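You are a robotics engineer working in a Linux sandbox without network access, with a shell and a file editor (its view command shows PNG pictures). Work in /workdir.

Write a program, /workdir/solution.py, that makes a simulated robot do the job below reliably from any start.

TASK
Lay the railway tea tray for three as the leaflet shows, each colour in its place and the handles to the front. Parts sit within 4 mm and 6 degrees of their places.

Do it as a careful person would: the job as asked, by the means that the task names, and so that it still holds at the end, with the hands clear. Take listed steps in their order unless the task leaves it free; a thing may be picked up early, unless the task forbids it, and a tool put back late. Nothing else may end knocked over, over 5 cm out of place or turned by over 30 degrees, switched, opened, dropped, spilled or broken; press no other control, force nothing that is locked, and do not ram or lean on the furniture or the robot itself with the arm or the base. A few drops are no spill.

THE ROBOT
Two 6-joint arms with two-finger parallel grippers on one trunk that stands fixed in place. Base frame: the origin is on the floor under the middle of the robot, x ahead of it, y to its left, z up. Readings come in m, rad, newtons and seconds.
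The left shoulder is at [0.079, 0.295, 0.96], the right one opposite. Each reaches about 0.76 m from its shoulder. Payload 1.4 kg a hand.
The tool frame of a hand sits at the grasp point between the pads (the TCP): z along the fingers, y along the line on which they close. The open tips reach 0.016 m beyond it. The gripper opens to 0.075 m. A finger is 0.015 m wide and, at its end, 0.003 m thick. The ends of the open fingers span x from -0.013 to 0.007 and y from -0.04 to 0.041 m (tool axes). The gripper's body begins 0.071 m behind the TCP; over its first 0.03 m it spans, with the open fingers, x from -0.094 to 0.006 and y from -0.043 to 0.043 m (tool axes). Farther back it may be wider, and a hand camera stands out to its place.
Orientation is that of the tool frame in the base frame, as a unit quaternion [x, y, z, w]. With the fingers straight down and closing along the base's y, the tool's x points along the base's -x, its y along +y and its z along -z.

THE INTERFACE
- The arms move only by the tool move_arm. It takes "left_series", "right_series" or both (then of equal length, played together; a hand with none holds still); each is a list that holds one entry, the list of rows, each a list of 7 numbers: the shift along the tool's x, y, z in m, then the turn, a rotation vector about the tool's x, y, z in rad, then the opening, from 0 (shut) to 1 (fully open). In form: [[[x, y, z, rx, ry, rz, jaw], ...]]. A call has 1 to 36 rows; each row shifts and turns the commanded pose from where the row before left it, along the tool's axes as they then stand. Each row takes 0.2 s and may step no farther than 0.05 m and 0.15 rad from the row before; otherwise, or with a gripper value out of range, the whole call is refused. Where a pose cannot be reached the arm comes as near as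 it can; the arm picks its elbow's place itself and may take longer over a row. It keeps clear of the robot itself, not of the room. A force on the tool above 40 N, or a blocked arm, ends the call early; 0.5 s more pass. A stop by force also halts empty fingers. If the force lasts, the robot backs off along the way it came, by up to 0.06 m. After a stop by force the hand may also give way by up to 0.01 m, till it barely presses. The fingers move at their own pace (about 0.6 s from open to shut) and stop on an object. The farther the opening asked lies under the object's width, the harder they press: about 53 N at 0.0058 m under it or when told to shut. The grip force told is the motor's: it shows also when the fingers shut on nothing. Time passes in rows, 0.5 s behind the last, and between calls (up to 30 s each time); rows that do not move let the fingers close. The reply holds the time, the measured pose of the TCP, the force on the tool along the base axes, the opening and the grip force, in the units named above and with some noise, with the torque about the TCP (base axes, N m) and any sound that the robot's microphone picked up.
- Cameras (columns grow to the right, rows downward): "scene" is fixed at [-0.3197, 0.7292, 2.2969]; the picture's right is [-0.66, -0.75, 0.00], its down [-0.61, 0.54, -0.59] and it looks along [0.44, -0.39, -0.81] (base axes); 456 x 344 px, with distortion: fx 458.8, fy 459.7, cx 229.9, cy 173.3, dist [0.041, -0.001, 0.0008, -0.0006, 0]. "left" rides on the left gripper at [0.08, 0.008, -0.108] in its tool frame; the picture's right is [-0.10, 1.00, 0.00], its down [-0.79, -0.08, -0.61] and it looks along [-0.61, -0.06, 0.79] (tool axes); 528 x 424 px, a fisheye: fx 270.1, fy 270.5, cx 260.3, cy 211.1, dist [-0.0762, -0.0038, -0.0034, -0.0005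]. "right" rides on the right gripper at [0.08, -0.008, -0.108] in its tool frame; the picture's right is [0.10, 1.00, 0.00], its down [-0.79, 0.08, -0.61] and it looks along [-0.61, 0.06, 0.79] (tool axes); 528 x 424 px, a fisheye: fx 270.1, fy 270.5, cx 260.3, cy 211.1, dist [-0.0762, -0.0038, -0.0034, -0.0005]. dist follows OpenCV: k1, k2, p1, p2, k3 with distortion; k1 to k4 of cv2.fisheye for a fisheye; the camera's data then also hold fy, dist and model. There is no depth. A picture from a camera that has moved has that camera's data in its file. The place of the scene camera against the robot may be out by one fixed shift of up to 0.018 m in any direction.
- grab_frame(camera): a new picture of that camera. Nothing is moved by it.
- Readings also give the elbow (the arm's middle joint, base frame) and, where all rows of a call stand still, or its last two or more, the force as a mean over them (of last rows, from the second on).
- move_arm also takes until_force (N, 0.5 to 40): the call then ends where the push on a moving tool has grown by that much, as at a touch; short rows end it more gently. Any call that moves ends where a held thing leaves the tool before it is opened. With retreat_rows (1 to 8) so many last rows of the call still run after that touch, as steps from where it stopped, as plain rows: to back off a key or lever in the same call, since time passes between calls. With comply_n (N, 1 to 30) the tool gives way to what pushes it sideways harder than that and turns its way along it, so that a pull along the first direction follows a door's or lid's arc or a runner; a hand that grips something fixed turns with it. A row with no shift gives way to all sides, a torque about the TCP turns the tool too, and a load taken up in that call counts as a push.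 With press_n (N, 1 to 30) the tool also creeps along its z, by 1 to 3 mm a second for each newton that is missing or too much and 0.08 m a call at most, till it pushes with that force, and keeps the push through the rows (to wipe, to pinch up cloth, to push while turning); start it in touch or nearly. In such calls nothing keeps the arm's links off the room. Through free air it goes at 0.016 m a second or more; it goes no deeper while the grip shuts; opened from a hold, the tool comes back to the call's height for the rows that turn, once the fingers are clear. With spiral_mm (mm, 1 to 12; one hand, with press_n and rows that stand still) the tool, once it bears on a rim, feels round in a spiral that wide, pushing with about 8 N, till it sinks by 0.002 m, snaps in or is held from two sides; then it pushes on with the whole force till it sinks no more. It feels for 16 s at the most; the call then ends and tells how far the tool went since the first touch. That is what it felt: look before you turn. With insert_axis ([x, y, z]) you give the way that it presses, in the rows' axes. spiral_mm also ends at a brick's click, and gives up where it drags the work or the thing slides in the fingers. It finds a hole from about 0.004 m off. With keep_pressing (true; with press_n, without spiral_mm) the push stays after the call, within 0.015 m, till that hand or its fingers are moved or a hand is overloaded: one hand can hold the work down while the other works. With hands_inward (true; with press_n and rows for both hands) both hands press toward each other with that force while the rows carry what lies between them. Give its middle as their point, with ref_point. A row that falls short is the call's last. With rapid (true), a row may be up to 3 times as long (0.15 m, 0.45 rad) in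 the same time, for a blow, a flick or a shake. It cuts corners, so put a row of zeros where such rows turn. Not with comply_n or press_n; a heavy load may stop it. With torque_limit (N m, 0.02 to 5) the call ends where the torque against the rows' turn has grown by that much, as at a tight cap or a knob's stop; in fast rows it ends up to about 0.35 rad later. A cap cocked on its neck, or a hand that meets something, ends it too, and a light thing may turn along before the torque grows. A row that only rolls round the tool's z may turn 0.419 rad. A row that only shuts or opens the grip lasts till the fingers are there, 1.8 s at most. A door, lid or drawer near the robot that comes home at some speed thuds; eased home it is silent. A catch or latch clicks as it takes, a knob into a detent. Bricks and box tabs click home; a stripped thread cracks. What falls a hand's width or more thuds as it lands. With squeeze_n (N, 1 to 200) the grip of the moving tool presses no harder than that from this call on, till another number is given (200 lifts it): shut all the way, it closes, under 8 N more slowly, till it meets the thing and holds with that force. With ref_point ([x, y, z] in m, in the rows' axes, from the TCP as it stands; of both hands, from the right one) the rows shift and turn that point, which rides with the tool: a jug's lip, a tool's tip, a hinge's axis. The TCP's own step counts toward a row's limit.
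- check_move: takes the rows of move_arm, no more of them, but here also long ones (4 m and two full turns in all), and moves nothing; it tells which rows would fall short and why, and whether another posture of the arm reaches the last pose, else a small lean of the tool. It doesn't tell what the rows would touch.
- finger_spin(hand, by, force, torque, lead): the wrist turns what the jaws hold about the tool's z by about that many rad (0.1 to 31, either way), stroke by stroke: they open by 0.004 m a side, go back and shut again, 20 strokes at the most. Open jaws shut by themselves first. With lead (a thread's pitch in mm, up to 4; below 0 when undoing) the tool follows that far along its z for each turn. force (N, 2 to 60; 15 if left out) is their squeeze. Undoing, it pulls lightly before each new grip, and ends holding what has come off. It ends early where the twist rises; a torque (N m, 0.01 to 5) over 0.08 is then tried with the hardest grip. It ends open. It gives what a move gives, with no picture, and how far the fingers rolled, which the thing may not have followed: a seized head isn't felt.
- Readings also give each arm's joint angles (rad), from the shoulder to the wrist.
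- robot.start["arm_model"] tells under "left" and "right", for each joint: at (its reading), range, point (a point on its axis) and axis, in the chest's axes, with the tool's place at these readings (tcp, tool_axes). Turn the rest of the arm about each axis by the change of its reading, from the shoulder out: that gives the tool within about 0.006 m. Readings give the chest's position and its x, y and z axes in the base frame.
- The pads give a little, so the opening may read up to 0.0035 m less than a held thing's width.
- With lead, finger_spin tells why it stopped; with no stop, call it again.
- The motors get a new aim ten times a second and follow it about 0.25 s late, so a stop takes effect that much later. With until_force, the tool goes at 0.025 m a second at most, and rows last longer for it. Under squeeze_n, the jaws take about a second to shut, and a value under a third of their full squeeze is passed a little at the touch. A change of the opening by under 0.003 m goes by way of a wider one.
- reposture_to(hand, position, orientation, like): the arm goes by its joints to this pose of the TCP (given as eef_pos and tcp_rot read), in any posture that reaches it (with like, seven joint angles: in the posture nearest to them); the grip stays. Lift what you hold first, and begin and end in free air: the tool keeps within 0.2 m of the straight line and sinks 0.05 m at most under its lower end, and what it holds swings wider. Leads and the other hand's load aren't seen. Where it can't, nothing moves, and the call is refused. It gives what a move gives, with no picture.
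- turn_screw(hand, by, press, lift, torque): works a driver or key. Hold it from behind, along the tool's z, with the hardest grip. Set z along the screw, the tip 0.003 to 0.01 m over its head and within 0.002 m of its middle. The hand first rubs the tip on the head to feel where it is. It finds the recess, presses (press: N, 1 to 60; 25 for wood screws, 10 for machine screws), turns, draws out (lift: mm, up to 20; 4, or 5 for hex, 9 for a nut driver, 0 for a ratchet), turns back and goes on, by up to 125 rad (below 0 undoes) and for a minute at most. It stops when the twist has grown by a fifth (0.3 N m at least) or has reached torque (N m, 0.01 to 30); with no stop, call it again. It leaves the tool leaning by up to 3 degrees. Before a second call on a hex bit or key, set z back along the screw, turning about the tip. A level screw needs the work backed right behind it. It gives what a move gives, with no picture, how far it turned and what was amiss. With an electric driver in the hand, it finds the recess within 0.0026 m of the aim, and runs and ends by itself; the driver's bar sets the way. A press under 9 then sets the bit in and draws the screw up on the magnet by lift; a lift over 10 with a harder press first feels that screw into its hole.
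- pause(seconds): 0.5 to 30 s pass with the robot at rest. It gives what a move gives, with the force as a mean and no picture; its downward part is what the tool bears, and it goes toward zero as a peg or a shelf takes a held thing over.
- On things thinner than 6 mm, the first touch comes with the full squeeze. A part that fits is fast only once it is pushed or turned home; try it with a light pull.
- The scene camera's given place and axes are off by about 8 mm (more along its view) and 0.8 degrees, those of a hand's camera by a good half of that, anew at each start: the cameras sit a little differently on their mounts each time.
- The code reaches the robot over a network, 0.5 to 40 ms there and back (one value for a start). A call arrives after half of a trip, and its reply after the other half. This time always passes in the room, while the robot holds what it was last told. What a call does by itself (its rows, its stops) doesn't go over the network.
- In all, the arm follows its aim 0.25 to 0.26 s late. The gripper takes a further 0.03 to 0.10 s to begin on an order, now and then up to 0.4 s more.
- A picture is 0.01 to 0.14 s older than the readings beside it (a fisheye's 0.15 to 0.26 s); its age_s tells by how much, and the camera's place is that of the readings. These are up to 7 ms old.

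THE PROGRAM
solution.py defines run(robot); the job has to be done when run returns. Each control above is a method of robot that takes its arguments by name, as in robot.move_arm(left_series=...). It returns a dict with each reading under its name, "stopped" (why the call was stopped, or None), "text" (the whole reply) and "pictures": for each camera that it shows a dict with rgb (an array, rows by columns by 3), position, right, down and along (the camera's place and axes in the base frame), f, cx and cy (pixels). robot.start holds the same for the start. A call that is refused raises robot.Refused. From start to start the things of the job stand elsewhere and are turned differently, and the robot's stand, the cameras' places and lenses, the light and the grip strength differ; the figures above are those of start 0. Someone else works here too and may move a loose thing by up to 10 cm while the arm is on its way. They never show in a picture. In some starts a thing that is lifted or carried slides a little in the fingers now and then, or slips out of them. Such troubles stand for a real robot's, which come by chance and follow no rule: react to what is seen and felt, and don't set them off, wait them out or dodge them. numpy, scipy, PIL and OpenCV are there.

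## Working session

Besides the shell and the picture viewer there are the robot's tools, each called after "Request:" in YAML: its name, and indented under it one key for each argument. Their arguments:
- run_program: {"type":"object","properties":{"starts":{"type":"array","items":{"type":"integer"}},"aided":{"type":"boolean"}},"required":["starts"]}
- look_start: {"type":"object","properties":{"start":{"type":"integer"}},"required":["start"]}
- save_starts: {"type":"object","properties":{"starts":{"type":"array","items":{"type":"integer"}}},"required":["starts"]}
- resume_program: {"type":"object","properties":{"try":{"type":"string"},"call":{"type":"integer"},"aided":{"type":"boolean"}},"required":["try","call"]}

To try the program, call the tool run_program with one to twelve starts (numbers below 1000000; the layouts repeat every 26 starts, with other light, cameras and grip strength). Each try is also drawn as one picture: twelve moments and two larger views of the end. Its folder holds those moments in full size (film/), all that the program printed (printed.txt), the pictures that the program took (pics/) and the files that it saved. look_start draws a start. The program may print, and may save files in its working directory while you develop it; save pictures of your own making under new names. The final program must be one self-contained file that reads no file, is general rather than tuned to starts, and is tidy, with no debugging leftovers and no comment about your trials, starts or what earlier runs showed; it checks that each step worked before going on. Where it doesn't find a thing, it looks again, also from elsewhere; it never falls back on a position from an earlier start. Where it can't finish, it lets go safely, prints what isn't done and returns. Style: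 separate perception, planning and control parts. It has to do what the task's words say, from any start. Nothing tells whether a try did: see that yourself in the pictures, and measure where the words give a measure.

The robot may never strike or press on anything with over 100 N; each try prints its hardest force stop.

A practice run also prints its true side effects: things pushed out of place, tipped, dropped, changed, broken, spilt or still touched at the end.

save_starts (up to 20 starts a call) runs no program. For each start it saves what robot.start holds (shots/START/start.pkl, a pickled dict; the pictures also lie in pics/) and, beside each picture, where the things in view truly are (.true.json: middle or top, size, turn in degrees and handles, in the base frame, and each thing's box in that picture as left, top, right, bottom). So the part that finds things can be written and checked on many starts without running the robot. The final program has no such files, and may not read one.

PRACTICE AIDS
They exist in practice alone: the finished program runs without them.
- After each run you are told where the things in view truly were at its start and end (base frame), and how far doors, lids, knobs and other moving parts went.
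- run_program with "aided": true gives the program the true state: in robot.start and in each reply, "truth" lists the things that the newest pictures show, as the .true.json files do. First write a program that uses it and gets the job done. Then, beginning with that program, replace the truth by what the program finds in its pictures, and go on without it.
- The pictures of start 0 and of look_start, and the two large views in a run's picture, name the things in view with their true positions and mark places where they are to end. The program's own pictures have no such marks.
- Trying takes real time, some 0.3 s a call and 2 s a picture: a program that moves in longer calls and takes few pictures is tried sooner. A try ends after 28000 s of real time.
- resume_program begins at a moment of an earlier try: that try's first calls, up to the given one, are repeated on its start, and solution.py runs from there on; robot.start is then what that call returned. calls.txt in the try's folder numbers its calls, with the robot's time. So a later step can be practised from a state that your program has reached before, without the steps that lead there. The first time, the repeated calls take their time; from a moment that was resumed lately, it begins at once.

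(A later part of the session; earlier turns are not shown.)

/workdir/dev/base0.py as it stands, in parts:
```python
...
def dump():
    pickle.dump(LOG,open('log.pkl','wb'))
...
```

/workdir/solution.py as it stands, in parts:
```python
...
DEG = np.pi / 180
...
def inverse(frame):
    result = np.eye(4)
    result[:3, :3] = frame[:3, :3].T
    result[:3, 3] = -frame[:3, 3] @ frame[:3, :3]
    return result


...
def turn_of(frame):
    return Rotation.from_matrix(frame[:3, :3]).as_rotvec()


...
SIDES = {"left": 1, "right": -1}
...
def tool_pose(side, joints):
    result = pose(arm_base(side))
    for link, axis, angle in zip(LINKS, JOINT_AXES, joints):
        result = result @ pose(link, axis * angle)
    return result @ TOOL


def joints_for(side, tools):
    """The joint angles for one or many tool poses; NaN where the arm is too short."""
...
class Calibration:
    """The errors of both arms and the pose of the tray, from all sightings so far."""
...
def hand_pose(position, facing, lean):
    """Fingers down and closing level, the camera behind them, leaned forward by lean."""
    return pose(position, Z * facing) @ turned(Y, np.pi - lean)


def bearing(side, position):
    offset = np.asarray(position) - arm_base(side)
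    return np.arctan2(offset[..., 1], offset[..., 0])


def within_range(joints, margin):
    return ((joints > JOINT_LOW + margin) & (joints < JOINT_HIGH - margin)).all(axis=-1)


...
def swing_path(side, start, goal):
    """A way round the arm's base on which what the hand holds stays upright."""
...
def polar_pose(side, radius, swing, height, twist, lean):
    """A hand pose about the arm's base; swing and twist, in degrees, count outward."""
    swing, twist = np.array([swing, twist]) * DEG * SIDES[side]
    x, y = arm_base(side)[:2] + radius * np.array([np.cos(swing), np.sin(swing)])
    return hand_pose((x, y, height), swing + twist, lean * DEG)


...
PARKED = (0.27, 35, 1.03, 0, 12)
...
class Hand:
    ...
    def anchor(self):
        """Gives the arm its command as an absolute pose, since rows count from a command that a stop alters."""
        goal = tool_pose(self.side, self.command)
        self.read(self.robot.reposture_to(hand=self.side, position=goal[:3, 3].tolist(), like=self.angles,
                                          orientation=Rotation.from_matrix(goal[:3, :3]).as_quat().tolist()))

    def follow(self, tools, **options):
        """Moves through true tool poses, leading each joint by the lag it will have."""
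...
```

```bash
cd /workdir && cat src/m_*.py src/p_*.py
```

```text
# ---------------------------------------------------------------------------
# Control: moving one hand to true poses despite soft, sticking joints
# ---------------------------------------------------------------------------

class Setback(Exception):
    """A step did not go as planned."""


class Hand:
    # How far a joint trails its command when it turns up, and when it turns down.
    LAG_UP = np.array([0.003, 0.0105, 0.0065, 0.0055, 0.006, 0.0055])
    LAG_DOWN = np.array([-0.0045, -0.02, -0.007, -0.007, -0.004, -0.0065])
    ROW_SHIFT, ROW_TURN, MOST_ROWS = 0.045, 0.14, 36

    def __init__(self, robot, side, calibration):
        self.robot, self.side, self.calibration = robot, side, calibration
        self.lens = Fisheye(robot.start["pictures"][side])
        self.joints, self.heading = None, np.zeros(6)
        self.read(robot.start)
        self.command = self.joints.copy()
        self.aim = self.tool
        self.jaw = 1.0

    @property
    def errors(self):
        return self.calibration.errors[self.side]

    @property
    def tool(self):
        """Where the tool really is."""
        return self.errors.true_tool(self.joints, self.heading)

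    def read(self, reply):
        self.position = np.array(reply[f"{self.side}_eef_pos"])
        self.angles = list(reply[f"{self.side}_joint angles"])
        self.opening = reply[f"{self.side}_opening"]
        self.force = np.array(reply.get(f"{self.side}_mean force", reply[f"{self.side}_wrist_force"]))
        joints = joints_for(self.side, pose(self.position, Rotation.from_quat(reply[f"{self.side}_tcp_rot"]).as_rotvec()))
        if np.isnan(joints).any():
            angles = np.delete(self.angles, 2) - np.array([0, 0, 1, 0, 1, 0]) * np.pi / 2
            joints = angles * np.where([1, 0, 0, 0, 1, 1], SIDES[self.side] * np.array([-1, 1, 1, 1, 1, -1]), 1)
        if self.joints is not None:
            self.heading = np.clip(self.heading + (joints - self.joints) / np.maximum(BACKLASH, 0.002), -1, 1)
        self.joints = joints

    def look(self):
        picture = self.robot.grab_frame(camera=self.side)["pictures"][self.side]
        read = pose(self.position)
        axes = np.stack([picture["right"], picture["down"], picture["along"]], axis=1)
        read[:3, :3] = axes @ self.errors.designed_mount[:3, :3].T
        joints = joints_for(self.side, read)
        joints = self.joints if np.isnan(joints).any() else joints
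        return View(picture["rgb"], self.lens, self.errors, joints, self.heading, self.opening)

    def send(self, commands, rest=1, **options):
        """Runs through these joint commands, then stands still for some rows."""
        rows, last = [], tool_pose(self.side, self.command)
        for command in commands:
            goal = tool_pose(self.side, command)
            whole = inverse(last) @ goal
            count = int(max(length(whole[:3, 3]) / self.ROW_SHIFT, length(turn_of(whole)) / self.ROW_TURN)) + 1
            for stop in [between(last, goal, (index + 1) / count) for index in range(count)]:
                step, last = inverse(last) @ stop, stop
                rows.append([*step[:3, 3].tolist(), *turn_of(step).tolist(), self.jaw])
            self.command = command
        rows += [[0.0] * 6 + [self.jaw]] * rest
        for first in range(0, len(rows), self.MOST_ROWS):
            reply = self.robot.move_arm(**{f"{self.side}_series": [rows[first:first + self.MOST_ROWS]]}, **options)
            self.read(reply)
            trouble = reply["stopped"] or ("out of reach" if "out of reach" in reply["text"] else None)
            if trouble:
                self.command, self.aim = self.joints.copy(), self.tool
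                raise Setback(f"the {self.side} arm stopped: {trouble}")

    def anchor(self):
        """Gives the arm its command as an absolute pose, since rows count from a command that a stop alters."""
        goal = tool_pose(self.side, self.command)
        self.read(self.robot.reposture_to(hand=self.side, position=goal[:3, 3].tolist(), like=self.angles,
                                          orientation=Rotation.from_matrix(goal[:3, :3]).as_quat().tolist()))

    def follow(self, tools, **options):
        """Moves through true tool poses, leading each joint by the lag it will have."""
        path = self.errors.motor_joints(np.array(tools))
        if not within_range(path, -0.1).all():
            raise Setback(f"a pose is out of the {self.side} arm's reach")
        commands, lag, heading = [], self.command - self.joints, self.heading
        last = self.joints - BACKLASH * heading
        for joints in path:
            change, last = joints - last, joints
            share = np.clip(np.abs(change) / 0.003, 0, 1)
            needed = np.where(change > 0, np.maximum(lag, self.LAG_UP), np.minimum(lag, self.LAG_DOWN))
            lag = lag + share * (needed - lag)
            heading = heading + share * (np.sign(change) - heading)
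            commands.append(np.clip(joints + BACKLASH * heading + lag, JOINT_LOW, JOINT_HIGH))
        self.aim = tools[-1]
        self.send(commands, **options)

    def glide(self, goal, step=0.02, **options):
        """Moves along a straight line."""
        self.follow(straight_path(self.aim, goal, step), **options)

    def miss(self, point):
        """How far a point of the tool frame is from where it is meant to be."""
        return carry(self.tool, point) - carry(self.aim, point)

    def settle(self, point=(0, 0, 0), level=0.0007, height=0.0015, tries=8):
        """Works off what friction left of the last move."""
        for _ in range(tries):
            miss = self.miss(point)
            if length(miss[:2]) < level and abs(miss[2]) < height:
                return True
            self.follow([self.aim])
        return False

    def grip(self, opening, **options):
        self.jaw = float(np.clip(opening / FULL_OPENING, 0, 1))
        self.send([], rest=3, **options)


# ---------------------------------------------------------------------------
# The job
# ---------------------------------------------------------------------------

class Job:
    # Radius, swing, height, twist and lean of the hand for the first pictures.
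    SURVEY = [(0.25, 10, 1.0, 0, 0), (0.27, -25, 1.0, 0, 0), (0.33, -58, 1.02, 25, 8), (0.38, -30, 1.05, 0, 25),
              (0.42, -8, 1.06, 0, 35), (0.45, 6, 1.02, 0, 25), (0.43, 28, 1.02, -10, 22)]
    ATTEMPTS = 3

    def __init__(self, robot):
        self.calibration = Calibration()
        self.hands = {side: Hand(robot, side, self.calibration) for side in SIDES}
        self.scene = Scene(self.calibration)
        self.hand = self.hands["left"]  # the one that is at work; the other is parked
        self.held, self.in_hand = None, None

    # Moving about

    def use(self, side):
        if side != self.hand.side:
            self.park()
            self.hand = self.hands[side]

    def park(self):
        self.travel(polar_pose(self.hand.side, *PARKED))

    def travel(self, goal):
        load = self.in_hand[:3, 3] if self.held else None
        path = route(self.hand.errors, self.hand.aim, goal, Obstacles(self.scene, but=[self.held]), load)
        if path is None:
            raise Setback(f"the {self.hand.side} hand has no clear way")
        self.hand.follow(path, rest=2)

    def rise(self, straight):
        """Goes up by so much, and on to the height at which it is safe to travel."""
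        hand = self.hand
        clear = lifted(hand.aim, straight)
        above = perch(hand.errors, clear, CRUISE + (self.held.shape.grip if self.held else 0.02))
        hand.follow(straight_path(hand.aim, clear, 0.012) + straight_path(clear, above, 0.025), rest=2)

    # Looking

    def look(self):
        view = self.hand.look()
        if self.held:
            self.held.frame = view.tool @ self.in_hand
        self.scene.check(view, self.held)
        return view

    def survey(self):
        """Takes pictures of the whole table, calibrates the arms and finds the things."""
        calibration, scene = self.calibration, self.scene

        def look_from(hand, *polar):
            hand.follow(swing_path(hand.side, hand.aim, polar_pose(hand.side, *polar)), rest=2)
            return hand.look()

        first = {side: look_from(hand, *PARKED) for side, hand in self.hands.items()}
        for side, hand in self.hands.items():
            hand.anchor()
            views = [first[side], *(look_from(hand, *polar) for polar in self.SURVEY)]
            hand.follow(swing_path(side, hand.aim, polar_pose(side, *PARKED)))
            calibration.sight_fingers(views)
            scene.survey += views
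        calibration.tray = search_tray(scene.survey)
        if calibration.tray is None or not sum(calibration.sight_tray(view, rough=True) for view in scene.survey):
            raise Setback("the tray is not to be seen")
        calibration.solve()
        for side, hand in self.hands.items():
            swing = bearing(side, scene.tray[:3, 3]) / DEG * SIDES[side]
            radius = min(length((scene.tray[:3, 3] - arm_base(side))[:2]), 0.52)
            for polar in ((radius - 0.04, swing + 15, 0.93, -55, 20), (radius, swing, 0.92, 0, 30),
                          (radius - 0.05, swing - 10, 0.95, 45, 18)):
                scene.survey.append(look_from(hand, *polar))
                calibration.sight_tray(scene.survey[-1])
            hand.follow(swing_path(side, hand.aim, polar_pose(side, *PARKED)))
        calibration.solve()
        for view in scene.survey:
            view.place(calibration.errors[view.side])
        behind = carry(scene.tray, [0.23, 0, 0.13]) + spokes(12)[:, ::-1] * [0, 0.2, 0.12]
        scene.leaflet = search_leaflet(sorted(scene.survey, key=lambda view: -view.colours_at(behind)[1].sum())[:5], scene.tray)
        scene.search(scene.survey)

    def look_at(self, place, side=None, choice=0):
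        obstacles = Obstacles(self.scene)
        options = [(cost + (name != self.hand.side) / 2, name, tool) for name in ([side] if side else SIDES)
                   for cost, tool in viewpoints(self.calibration.errors[name], place, obstacles)]
        if not options:
            return None
        _, side, tool = sorted(options, key=lambda option: option[0])[choice % len(options)]
        self.use(side)
        self.travel(tool)
        return self.look()

    def find(self, part, thorough):
        """Looks for a missing part: first about where it was, then all over the table."""
        rounds = []
        if part.frame is not None:
            last = np.array([*part.middle[:2], TABLE_Z + 0.03])
            rounds += [[last], last + spokes(4) * 0.08]
        if thorough:
            rounds += self.scene.ground(0.22, margin=0.1)[:, :3].tolist()
        views = []
        for places in rounds:
            if part.missing:
                views += filter(None, (self.look_at(np.array(place)) for place in places))
                self.scene.search(views[-8:])
        if part.missing:
            part.frame = None

    # Taking and putting

    def take(self, part, transfer):
        self.use(transfer.side)
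        hand, shape = self.hand, part.shape
        self.look_at(part.middle, transfer.side)
        if part.missing:
            raise Setback(f"the {part.kind.name} is no longer where it was")
        over = shape.height - shape.grip + 0.032
        hover = lifted(upright(part.frame) @ transfer.grip, over)
        self.travel(perch(hand.errors, hover, CRUISE + 0.02))
        hand.glide(hover, rest=2)
        grip = self.aim_at(part, transfer)
        hand.glide(lifted(grip, over - 0.005))
        hand.glide(grip, 0.008, until_force=20)
        grip = self.aim_at(part, transfer)
        hand.glide(grip)
        hand.settle(level=0.0012, tries=3)
        hand.grip(0, squeeze_n=SQUEEZE)
        log('opening', hand.opening * 1e3, hand.miss((0, 0, 0)) * 1e3)
        if abs(hand.opening - shape.width) > 0.004:
            raise Setback(f"the fingers did not close on the {part.kind.name}")
        self.held, self.in_hand = part, inverse(transfer.grip)
        self.measure_held()
        self.rise(0.03 if part.frame[2, 3] < TABLE_Z + 0.005 else shape.sink + 0.02)
        self.measure_held()

    def aim_at(self, part, transfer):
        """Looks at a part from close by, and gives the tool's pose for gripping it."""
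        view = self.look()
        fit = self.scene.fit_standing([view], part, part.frame, 0.004, 0.003, 0.02)
        log('aim', (fit.frame - part.frame)[:3, 3] * 1e3, 'share %.2f' % fit.share, np.array(likeness([view], part.kind, fit.frame, [])) * 100)
        if part.missing or fit.share < 0.4:
            part.missing = True
            raise Setback(f"the {part.kind.name} is no longer where it was")
        part.frame = fit.frame
        return upright(fit.frame) @ transfer.grip

    def measure_held(self):
        """Takes a picture and finds how the held part lies in the fingers."""
        part, view = self.held, self.look()
        if abs(self.hand.opening - part.shape.width) > 0.008:
            raise Setback(f"the {part.kind.name} has slipped out of the fingers")
        axes, pivot = self.in_hand[:3, :3], inverse(self.in_hand)[:3, 3]
        turns = [axes[0] * 0.02, axes[1] * 0.08, axes[2] * 0.02, Z * 0.05 * (part.shape is HOLDER)]
        freedom = np.array([[*axis * shift, 0, 0, 0] for axis, shift in zip(axes, mm(3, 0.5, 3))]
                           + [[*np.cross(pivot, turn), *turn] for turn in turns]).T
        fit = self.scene.fit_part([view], part, part.frame, freedom, (10, 6, 4, 3, 2, 2))
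        log('held', (inverse(view.tool) @ fit.frame)[:3, 3] * 1e3, 'change', (fit.frame - part.frame)[:3, 3] * 1e3, 'axis', fit.frame[:2, 2] / DEG, 'share %.2f' % fit.share)
        if fit.share > 0.35:
            part.frame, self.in_hand = fit.frame, inverse(view.tool) @ fit.frame
        return view

    def holding_at(self, frame):
        """The tool's pose that gives the held part this pose."""
        return frame @ inverse(self.in_hand)

    def bring(self, goal):
        """Carries the held part to above this pose."""
        self.travel(perch(self.hand.errors, self.holding_at(goal), CRUISE + self.held.shape.grip))
        return self.measure_held()

    def set_down(self, goal):
        hand = self.hand
        self.bring(goal)
        hand.glide(lifted(self.holding_at(goal), 0.012), rest=2)
        self.measure_held()
        hand.glide(lifted(self.holding_at(goal), -0.0015), 0.003)
        self.let_go()

    def let_go(self):
        self.held.frame = self.hand.tool @ self.in_hand
        self.hand.grip(FULL_OPENING)
        self.held = None

    def insert(self, seat, goal):
        hand, shape, scene = self.hand, self.held.shape, self.scene
        if shape is LID:
            goal = pose((scene.seated(seat.below).frame - goal)[:3, 3] * [1, 1, 0]) @ goal
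        self.bring(goal)
        stages = entry_stages(shape, unit(np.cross(hand.aim[:3, 1], Z)) @ goal[:3, :3])
        for attempt in range(6):
            hand.glide(lifted(self.holding_at(goal @ stages[0]), 0.012), 0.02 if attempt == 0 else 0.005, rest=2)
            view = self.measure_held()
            tray = scene.tray_in(view)
            if tray is None:
                raise Setback("the tray is not where it was")
            target = tray @ inverse(scene.tray) @ goal
            foot = self.in_hand[:3, 3]
            tools = [self.holding_at(target @ stage) for stage in stages]
            hand.glide(tools[0], 0.004)
            log('tray', (target - goal)[:3, 3] * 1e3, 'hover', hand.miss(foot) * 1e3)
            hand.settle(foot, level=max(0.0008, shape.play / 3))
            m = hand.miss(foot)
            hand.follow([tool for ends in itertools.pairwise(tools) for tool in straight_path(*ends, shape.play * 1.2)], until_force=15)
            miss = carry(hand.tool, foot) - target[:3, 3]
            log('settled', m * 1e3, 'down', miss * 1e3, hand.force)
            if miss[2] > 0.002:
                hand.follow([hand.aim])
                log('home', (carry(hand.tool, foot) - target[:3, 3]) * 1e3, hand.force)
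            view = self.measure_held()
            high = (self.held.frame - target)[2, 3] + tilt_of(self.held.frame) * shape.profile[0, 0]
            log('seen', (self.held.frame - target)[:3, 3] * 1e3, 'high %.1f' % (high * 1e3))
            if high < 0.0045:
                break
        self.let_go()

    def confirm(self, part, seat):
        """Looks whether a part that has been let go sits in its seat."""
        scene, view = self.scene, self.hand.look()
        fit = scene.fit_standing([view], part, part.frame, 0.003, 0.003, 0.04)
        tray = scene.tray_in(view)
        if fit.share < 0.35 or tray is None:
            part.missing = True
            raise Setback(f"the {part.kind.name} is not to be seen in its place")
        part.frame = scene.tray @ inverse(tray) @ fit.frame
        off = inverse(scene.tray @ seat.frame) @ part.frame
        log('confirm', (part.frame - scene.tray @ seat.frame)[:3, 3] * 1e3, turn_of(off) / DEG, 'share %.2f' % fit.share)
        if length(off[:2, 3]) > 0.0045 or abs(off[2, 3]) > 0.005 or tilt_of(off) > 4 * DEG:
            raise Setback(f"the {part.kind.name} does not sit right")
        part.seat = seat

    def fill(self, seat):
        """Makes one move toward getting a part into this seat."""
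        scene = self.scene
        parts = [part for part in scene.parts if part.kind is seat.kind and part.seat is None]
        for part in scene.parts:
            if part.missing:
                log('missing', part.kind.name)
                self.find(part, thorough=part in parts)
        plans = [(plan_transfer(scene, part, seat), part) for part in parts if not part.missing]
        if not plans:
            raise Setback(f"the {seat.kind.name} is not to be found")
        transfer, part = min(plans, key=lambda plan: plan[0].cost if plan[0] else np.inf)
        if transfer is None:
            raise Setback(f"the {seat.kind.name} cannot be reached")
        log('=====', seat.name, transfer.side, 'lean %.0f' % (np.arctan2(-transfer.grip[2, 0], -transfer.grip[2, 2]) / DEG), 'cost %.1f' % transfer.cost, transfer.final, part.frame[:2, 3] * 1e3, transfer.goal[:2, 3] * 1e3)
        self.take(part, transfer)
        if transfer.final:
            self.insert(seat, transfer.goal)
        else:
            self.set_down(transfer.goal)
        self.hand.glide(lifted(self.hand.tool, 0.045), 0.012, rest=2)
        if transfer.final:
            self.confirm(part, seat)
        self.rise(0)

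    def recover(self):
        if self.held:
            self.held.missing = True
            self.held = None
        self.hand.grip(FULL_OPENING)
        self.rise(0.03)
        self.hand.anchor()

    def run(self):
        self.survey()
        for seat in SEATS:
            for _ in range(self.ATTEMPTS):
                if self.scene.seated(seat) or (seat.below and not self.scene.seated(seat.below)):
                    break
                try:
                    self.fill(seat)
                except Setback as setback:
                    print(f"{seat.name}: {setback}")
                    self.recover()
        self.park()


SQUEEZE = 25


def run(robot):
    Job(robot).run()
```

```bash
cd /workdir && cat dev/rec.py dev/lib.py dev/ov.py dev/cmp.py dev/build.sh dev/sub.py; ls runs; grep -v "head pan" runs/011_start4/log.txt | cut -c1-220 | head -70
```

```text
# ---- development recorder ----
import pickle as _pk, time as _time, builtins as _bi
_REC=[];_MOV=[];_ST={'t':0,'n':0}
def log(*a): _bi.print('[%4.0f #%d v%d]'%(_ST['t'],_ST['n'],len(_REC)-1),*a,file=open('log.txt','a'))
def print(*a): log('PRINT',*a)
np.set_printoptions(precision=1,suppress=True,linewidth=200)
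class _Robot:
    def __init__(s,r): s.r=r;s.start=r.start;s.Refused=r.Refused;s.truth=r.start.get('truth')
    def __getattr__(s,n):
        def f(**k):
            r=getattr(s.r,n)(**k);s.last=r;_ST['n']+=1;_ST['t']=r.get('time_s',_ST['t']);s.truth=r.get('truth',s.truth)
            x=[l for l in r['text'].split('\n') if not l.startswith(('left_','right_','chest','time_s','taken','left joints allow','right joints allow'))]
            if x or r['stopped']: log('REPLY',r['stopped'],x)
            return r
        return f
_look=Hand.look
def _look2(self):
    v=_look(self);v.number=len(_REC);J=_ST.get('job')
    st=None if J is None else dict(parts=[(None if p.frame is None else p.frame.copy(),p.missing,SEATS.index(p.seat) if p.seat else None) for p in J.scene.parts],held=J.scene.parts.index(J.held) if J.held else None,in_hand=J.in_hand,leaflet=J.scene.leaflet,nsurvey=len(J.scene.survey))
    _REC.append(dict(side=self.side,rgb=cv2.imencode('.png',self.robot.last['pictures'][self.side]['rgb'])[1],joints=v.joints,heading=v.heading,opening=v.opening,errors=self.errors.values,tray=self.calibration.tray,truth=self.robot.last.get('truth'),tag=_ST.get('tag'),t=_ST['t'],state=st,call=_ST['n']))
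    return v
Hand.look=_look2
_send=Hand.send
def _send2(self,commands,*a,**k):
    d=dict(side=self.side,q0=self.joints,c0=self.command,cs=np.array(commands),opening=self.opening,opt=k)
    try: return _send(self,commands,*a,**k)
    finally: _MOV.append(dict(d,q1=self.joints,n=_ST['n'],force=self.force))
Hand.send=_send2
_init=Job.__init__
def _init2(self,r): _init(self,r);_ST['job']=self
Job.__init__=_init2
_run=run
def run(robot):
    t=_time.process_time()
    try: _run(_Robot(robot))
    finally: log('END cpu %.0f'%(_time.process_time()-t));_pk.dump(_REC,open('rec.pkl','wb'));_pk.dump(_MOV,open('mov.pkl','wb'))
import glob,pickle,sys,time
for f in sorted(glob.glob('/workdir/src/[a-z]_*.py')): exec(compile(open(f).read(),f,'exec'))
np.set_printoptions(precision=2,suppress=True,linewidth=190)
_lens={}
def mkview(r,h,errors,prev=None):
    p=r['pictures'][h];m=r['move']
    if not _lens: _lens[0]=Fisheye(p)
    C=pose(p['position']);C[:3,:3]=np.array([p['right'],p['down'],p['along']]).T
    M=C@inverse(camera_mount(h));M[:3,3]=m[h+'_eef_pos'];q=joints_for(h,M)
    hd=np.zeros(6) if prev is None else np.nan_to_num(np.tanh((q-joints_for(h,between(tool_pose(h,q),tool_pose(h,prev.joints),.15)))/.004))
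    v=View(p['rgb'],_lens[0],errors,q,hd,m[h+'_opening']);v.rgb=p['rgb'];v.truth=r.get('truth');return v
def loadviews(path,cal):
    L=pickle.load(open(path+'/log.pkl','rb'));V={h:[] for h in SIDES}
    for r in L:
        for h in SIDES:
            if h in r['pictures']: V[h].append(mkview(r,h,cal.errors[h],V[h][-1] if V[h] else None))
    return V
def draw(view,outs,sc=2,crop=None):
    im=cv2.resize(np.clip(255*(view.colour/1.5).clip(0)**.8,0,255).astype('u1')[...,::-1],None,fx=sc,fy=sc,interpolation=cv2.INTER_CUBIC)
    for k,(frame,o) in enumerate(outs):
        for u in view.pixels(carry(frame,o.points if hasattr(o,'points') else o)):
            cv2.circle(im,tuple(int(a) for a in np.round(((u+.5)*sc-.5)*8)),5,[(0,255,0),(255,0,255),(0,255,255)][k%3],-1,cv2.LINE_AA,3)
    if crop is not None:
        c,w=crop;c=(view.pixels(c)+.5)*sc;im=cv2.getRectSubPix(im,(w,w),(float(c[0]),float(c[1])))
    return np.ascontiguousarray(im[::-1,::-1])
def sheet(ims,cols,name='a'):
    ims=list(ims)
    while len(ims)%cols: ims.append(ims[0]*0)
    cv2.imwrite(f'/workdir/view/{name}.png',np.vstack([np.hstack(ims[i:i+cols]) for i in range(0,len(ims),cols)]))
import json
def loadrec(path,final=True,only=None):
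    R=pickle.load(open(path+'/rec.pkl','rb'));out=[];lens={}
    for s in SIDES:
        p=json.load(open(f'{path}/pics/000_{s}.json'));p['rgb']=np.zeros((424,528,3));lens[s]=Fisheye(p)
    last={r['side']:r['errors'] for r in R}
    for i,r in enumerate(R):
        if only is not None and i not in only: out.append(None);continue
        rgb=cv2.imdecode(r['rgb'],1)
        v=View(rgb,lens[r['side']],ArmErrors(r['side'],last[r['side']] if final else r['errors']),r['joints'],r['heading'],r['opening'])
        v.rgb,v.truth,v.tag,v.t,v.number,v.tray=rgb,r['truth'],r['tag'],r['t'],i,(R[-1] if final else r)['tray'];out.append(v)
    return out
def label(im,t):
    cv2.putText(im,str(t),(3,14),0,0.5,(0,255,255),1);return im
def scene_at(R,i,V=None):
    """the Scene as it was just before picture i (R = raw records)"""
    cal=Calibration();cal.tray=R[i]['tray'];S=Scene(cal);st=R[i]['state']
    for r in R[:i+1]: cal.errors[r['side']]=ArmErrors(r['side'],r['errors'])
    for p,(f,m,s) in zip(S.parts,st['parts']): p.frame,p.missing,p.seat=f,m,None if s is None else SEATS[s]
    S.leaflet=st['leaflet'];S.held=None if st['held'] is None else S.parts[st['held']];S.in_hand=st['in_hand'];return S
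def raw(path): return pickle.load(open(path+'/rec.pkl','rb'))
# ov.py run part view...: crop with the outline of the part as estimated after that view
exec(open('/workdir/dev/lib.py').read())
run=sys.argv[1];R=raw(run);ims=[];items=[tuple(map(int,a.split(':'))) for a in sys.argv[2:]];V=loadrec(run,False,[i for k,i in items])
for k,i in items:
    p=scene_at(R,min(i+1,len(R)-1)).parts[k];v=V[i];S=scene_at(R,min(i+1,len(R)-1))
    d=length(v.eye-p.middle);ims.append(label(draw(v,[(p.frame,part_outline(p.shape,v,p.frame))],d*13,(p.middle-Z*.008,400)),i))
sheet(ims,4 if len(ims)>3 else len(ims))
# cmp.py run [first last]: per view, truth of parts on the tray (relative to their wells), when it changes
exec(open('/workdir/dev/layouts.py').read().split("if __name__")[0])
R=pickle.load(open(sys.argv[1]+'/rec.pkl','rb'));a,b=map(int,sys.argv[2:4]) if len(sys.argv)>2 else (0,9999)
tray=true_frame(next(t for r in R for t in r['truth'] if t['name']=='well tray'));last={}
for i,r in enumerate(R[:b]):
    for t in r['truth']:
        if kind_of(t['name']):
            f=inverse(tray)@true_frame(t);w=min(WELLS,key=lambda w:length(f[:2,3]-WELLS[w]));d=f[:3,3]-[*WELLS[w],0]
            if length(d[:2])<.03 and d[2]<.062:
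                v=np.r_[d*1e3,(t['yaw']+90)*('holder' in t['name']),t['tilt']];k=(t['name'],w)
                if k not in last or np.abs(last[k]-v).max()>1.1:
                    last[k]=v
                    if i>=a: print(i,t['name'][:9],w[0],v.round(1).tolist(),end=' | ')
#!/bin/bash
# build.sh [extra files]: development build with the recorder
cd /workdir && cat src/*.py "$@" dev/rec.py > solution.py && python -c "import ast;ast.parse(open('solution.py').read())"
def sub(name,*pairs):
    import glob
    p=glob.glob(f'/workdir/src/{name}*.py')[0];s=open(p).read()
    for a,b in zip(pairs[::2],pairs[1::2]):
        assert s.count(a)==1,(name,s.count(a),a[:60])
        s=s.replace(a,b)
    open(p,'w').write(s)
002_start1
004_start1
005_start1
005_start15
005_start7
006_start1
006_start15
006_start7
007_start15
007_start7
008_start7
009_start6
010_start6
011_start10
011_start22
011_start4
[  79 #50 v21] ===== sugar pot (back well) right lean 20 cost 2.9 True [ 289.1 -527.2] [430.6 -95.2]
[  95 #56 v23] aim [ 0.4 -2.  -1.6] share 0.85 [ 78. 137.]
[  98 #59 v24] aim [ 0.5  0.5 -0.3] share 0.77 [ 61.  103.8]
[ 101 #61 v24] opening 54.9 [ 0.3  0.4 -0.5]
[ 101 #62 v25] held [13.2  0.1 35.3] change [-0.2  0.2  0.3] axis [-0.3  0. ] share 0.78
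[ 104 #64 v26] held [12.9  0.4 34.8] change [0.2 0.2 0.6] axis [-0.6 -0.6] share 0.77
[ 108 #66 v27] held [12.9  0.7 35.8] change [ 0.1  0.5 -1. ] axis [1.  0.1] share 0.75
[ 111 #68 v28] held [13.2  0.2 34.9] change [-0.2 -0.7  0.8] axis [3.5 2.5] share 0.80
[ 112 #69 v28] tray [0.2 0.3 0.8] hover [-2.1 -0.4 -2.6]
[ 119 #73 v28] settled [ 0.3 -0.3 -0.3] down [ 0.  -0.3  0.7] [ 2.4  0.7 -1.3]
[ 119 #74 v29] held [13.3  0.3 35.7] change [ 0.1  0.1 -0.8] axis [0.4 0.3] share 0.76
[ 119 #74 v29] seen [ 0.1 -0.2 -0.1] high 0.2
[ 122 #77 v30] confirm [-0.3  0.1  0.2] [  -0.5    0.1 -130.1] share 0.83
[ 124 #78 v30] ===== lid (back well) right lean 20 cost 0.8 True [274.3 174. ] [430.6 -95.2]
[ 131 #83 v32] aim [ 0.3 -0.2  1.5] share 0.78 [ 83.1 158.4]
[ 134 #86 v33] aim [ 0.4  0.1 -0.3] share 0.78 [ 65.2 144.4]
[ 142 #91 v33] opening 16.6 [-0.2 -0.4  1.4]
[ 142 #92 v34] held [ 8.7  0.  29. ] change [ 0.6  1.6 -1.2] axis [-0.3 -1.5] share 0.77
[ 144 #94 v35] held [10.2  0.1 27.4] change [-0.8 -1.8  0.9] axis [-0.5 -1.5] share 0.72
[ 148 #96 v36] held [ 9.2 -0.  28. ] change [ 1.   0.4 -0.3] axis [0.1 0.5] share 0.72
[ 150 #98 v37] held [ 9.7  0.2 27.8] change [-0.5 -0.1  0.2] axis [4.6 2.2] share 0.75
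[ 151 #99 v37] tray [0.1 0.3 0.7] hover [-0.3 -0.4 -1.6]
[ 160 #106 v37] settled [0.6 0.2 0.4] down [1.  0.1 2.3] [3.5 2.8 0. ]
[ 160 #107 v37] home [1.  0.1 1.4] [1.4 0.8 3.4]
[ 160 #108 v38] held [ 9.7  0.2 27.7] change [-0.1  0.   0. ] axis [ 0.  -0.2] share 0.74
[ 160 #108 v38] seen [0.9 0.1 1.5] high 1.6
[ 164 #111 v39] confirm [-0.3  1.5  2. ] [ -0.1   0.4 140. ] share 0.79
[ 165 #112 v39] ===== silver holder (left well) left lean 46 cost 9.4 False [ 223.8 -173.5] [359.1 290.9]
[ 183 #118 v41] aim [-2.2 -1.2 -1.5] share 0.60 [ 91.9 102.5]
[ 187 #121 v42] aim [-2.7 -0.8  0.3] share 0.53 [56.9 23.3]
[ 190 #125 v42] PRINT silver holder (left well): the left arm stopped: out of reach
[ 194 #128 v42] ===== silver holder (left well) right lean -30 cost 11.7 False [ 218.8 -175.4] [ 383.2 -384.1]
[ 214 #134 v44] aim [1.3 1.2 3.1] share 0.64 [ 14.2 169. ]
[ 214 #134 v44] PRINT silver holder (left well): the silver holder is no longer where it was
[ 218 #137 v44] missing silver holder
[ 228 #144 v47] PRINT silver holder (left well): the right arm stopped: out of reach
[ 232 #147 v47] missing silver holder
[ 240 #154 v50] PRINT brass holder (middle well): the right arm stopped: out of reach
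[ 243 #157 v50] missing silver holder
[ 252 #164 v53] PRINT brass holder (middle well): the right arm stopped: out of reach
[ 255 #167 v53] missing silver holder
[ 263 #174 v56] PRINT brass holder (middle well): the right arm stopped: out of reach
[ 267 #177 v56] missing silver holder
[ 275 #184 v59] PRINT copper holder (right well): the right arm stopped: out of reach
[ 278 #187 v59] missing silver holder
[ 286 #194 v62] PRINT copper holder (right well): the right arm stopped: out of reach
[ 290 #197 v62] missing silver holder
[ 299 #206 v66] PRINT copper holder (right well): the right arm stopped: out of reach
[ 307 #210 v66] END cpu 19
```

```bash
cd /workdir && grep -n "out of reach" runs/011_start4/log.txt | grep REPLY | cut -c1-900 | head -5; ls runs/011_start4 runs/011_start4/film; sed -n 120,128p runs/011_start4/calls.txt | cut -c1-300; sed -n 141,146p runs/011_start4/calls.txt | cut -c1-300
```

```text
112:[ 190 #125 v42] REPLY None ["left hand out of reach, approached as far as the arm can: row 1 (row 1: the arm would meet the robot's body; short by 0.006 m and 0.017 rad)", 'head pan, tilt: [-0.117, 1.077]']
131:[ 228 #144 v47] REPLY None ["right hand out of reach, approached as far as the arm can: row 5 (row 5: the arm would meet the robot's body; short by 0.003 m and 0.0 rad)", 'head pan, tilt: [-0.117, 1.077]']
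140:[ 240 #154 v50] REPLY None ["right hand out of reach, approached as far as the arm can: row 5 (row 5: the arm would meet the robot's body; short by 0.012 m and 0.017 rad)", 'head pan, tilt: [-0.117, 1.077]']
149:[ 252 #164 v53] REPLY None ["right hand out of reach, approached as far as the arm can: row 5 (row 5: the arm would meet the robot's body; short by 0.005 m and 0.0 rad)", 'head pan, tilt: [-0.117, 1.077]']
158:[ 263 #174 v56] REPLY None ["right hand out of reach, approached as far as the arm can: row 4 (row 4: the arm would meet the robot's body; short by 0.007 m and 0.0 rad)", 'head pan, tilt: [-0.117, 1.077]']
runs/011_start4:
calls.txt
film
film.png
log.txt
mov.pkl
pics
printed.txt
rec.pkl
solution.py

runs/011_start4/film:
00_0s.png
01_18s.png
02_35s.png
03_64s.png
04_89s.png
05_108s.png
06_129s.png
07_152s.png
08_181s.png
09_227s.png
10_266s.png
11_307s.png
120 186.6 s move_arm
121 186.6 s grab_frame
122 187.6 s move_arm
123 188.5 s move_arm
124 189.4 s move_arm
125 190.1 s move_arm
126 191.2 s move_arm
127 193.6 s move_arm
128 194.3 s reposture_to
141 224.4 s grab_frame
142 226.6 s move_arm
143 226.6 s grab_frame
144 228.2 s move_arm
145 229.3 s move_arm
146 231.0 s move_arm
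```

View /workdir/runs/011_start4/film.png

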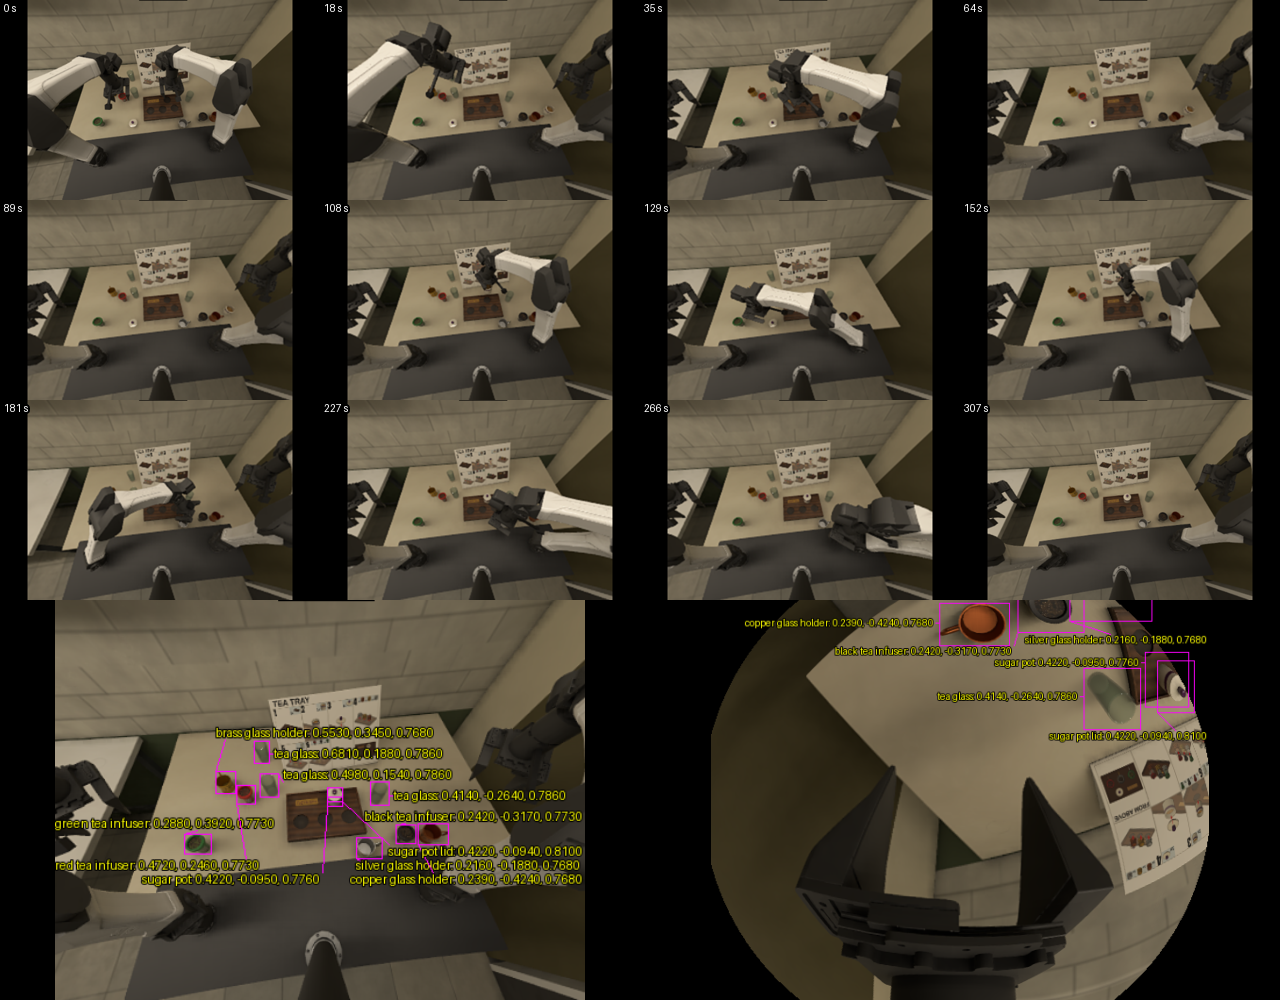

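```bash
cd /workdir && sed -i "s/'right joints allow'))/'right joints allow','head pan'))/" dev/rec.py && cat > dev/probe1.py <<'EOF'

def run(robot):
    import pickle
    cal=Calibration();out=[];rng=np.random.default_rng(1)
    hands={s:Hand(robot,s,cal) for s in SIDES}
    for s,h in hands.items(): h.follow(swing_path(s,h.aim,polar_pose(s,*PARKED)),rest=2);h.anchor()
    n=0
    while n<700:
        s=['left','right'][n%2];h=hands[s]
        if n%4<2: p=np.array([rng.uniform(.17,.33),SIDES[s]*rng.uniform(-.3,.65),0])
        else: p=np.array([rng.uniform(.15,.36),SIDES[s]*rng.uniform(.08,.52),0])
        f=bearing(s,p)+rng.uniform(-1.7,1.7);lean=rng.uniform(-38,62)*DEG
        zs=np.linspace(1.04,.76,36)
        T=np.array([hand_pose(p+Z*z,f,lean) for z in zs])
        ok=within_range(joints_for(s,T),.04)
        if not ok[:12].all(): continue
        k=len(ok) if ok.all() else ok.argmin();T=T[:k]
        last=tool_pose(s,h.command);rows=[]
        for t in T:
            st=inverse(last)@t;last=t;rows.append([*st[:3,3].tolist(),*turn_of(st).tolist(),1.0])
        try: r=robot.check_move(**{s+'_series':[rows]})
        except robot.Refused as e: r={'text':'REFUSED '+str(e)}
        out.append(dict(side=s,T=T,r={k:v for k,v in r.items() if k!='pictures'}));n+=1
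    pickle.dump(out,open('probe.pkl','wb'))
EOF
cat src/*.py dev/probe1.py > solution.py
```

```text
(no output)
```

Request:
run_program:
  starts: [4]
  aided: true

```text
start 4: the program ran to its end; ended at 19 s after 704 calls; force stops 0; side effects: none; picture: runs/012_start4/film.png
truly, at the start (base frame, m): silver glass holder middle [0.216, -0.188, 0.768], turned 7.0 degrees; tea glass middle [0.498, 0.154, 0.786], turned 78.0 degrees; green tea infuser middle [0.288, 0.392, 0.773], turned 135.0 degrees; brass glass holder middle [0.553, 0.345, 0.768], turned 116.0 degrees; tea glass middle [0.681, 0.188, 0.786], turned 92.0 degrees; black tea infuser middle [0.242, -0.317, 0.773], turned 76.0 degrees; copper glass holder middle [0.239, -0.424, 0.768], turned -9.0 degrees; tea glass middle [0.414, -0.264, 0.786], turned 105.0 degrees; red tea infuser middle [0.472, 0.246, 0.773], turned -167.0 degrees; sugar pot middle [0.281, -0.529, 0.766], turned -99.0 degrees; sugar pot lid middle [0.266, 0.172, 0.756], turned -139.0 degrees; well tray middle [0.37, -0.05, 0.753], turned -90.0 degrees; leaflet middle [0.679, -0.102, 0.873], turned -85.0 degrees
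truly, at the end (base frame, m): silver glass holder middle [0.216, -0.188, 0.768], turned 7.0 degrees; tea glass middle [0.498, 0.154, 0.786], turned 78.0 degrees; green tea infuser middle [0.288, 0.392, 0.773], turned 135.0 degrees; brass glass holder middle [0.553, 0.345, 0.768], turned 116.0 degrees; tea glass middle [0.681, 0.188, 0.786], turned 92.0 degrees; black tea infuser middle [0.242, -0.317, 0.773], turned 76.0 degrees; copper glass holder middle [0.239, -0.424, 0.768], turned -9.0 degrees; tea glass middle [0.414, -0.264, 0.786], turned 105.0 degrees; red tea infuser middle [0.472, 0.246, 0.773], turned -167.0 degrees; sugar pot middle [0.281, -0.529, 0.766], turned -99.0 degrees; sugar pot lid middle [0.266, 0.172, 0.756], turned -139.0 degrees
```

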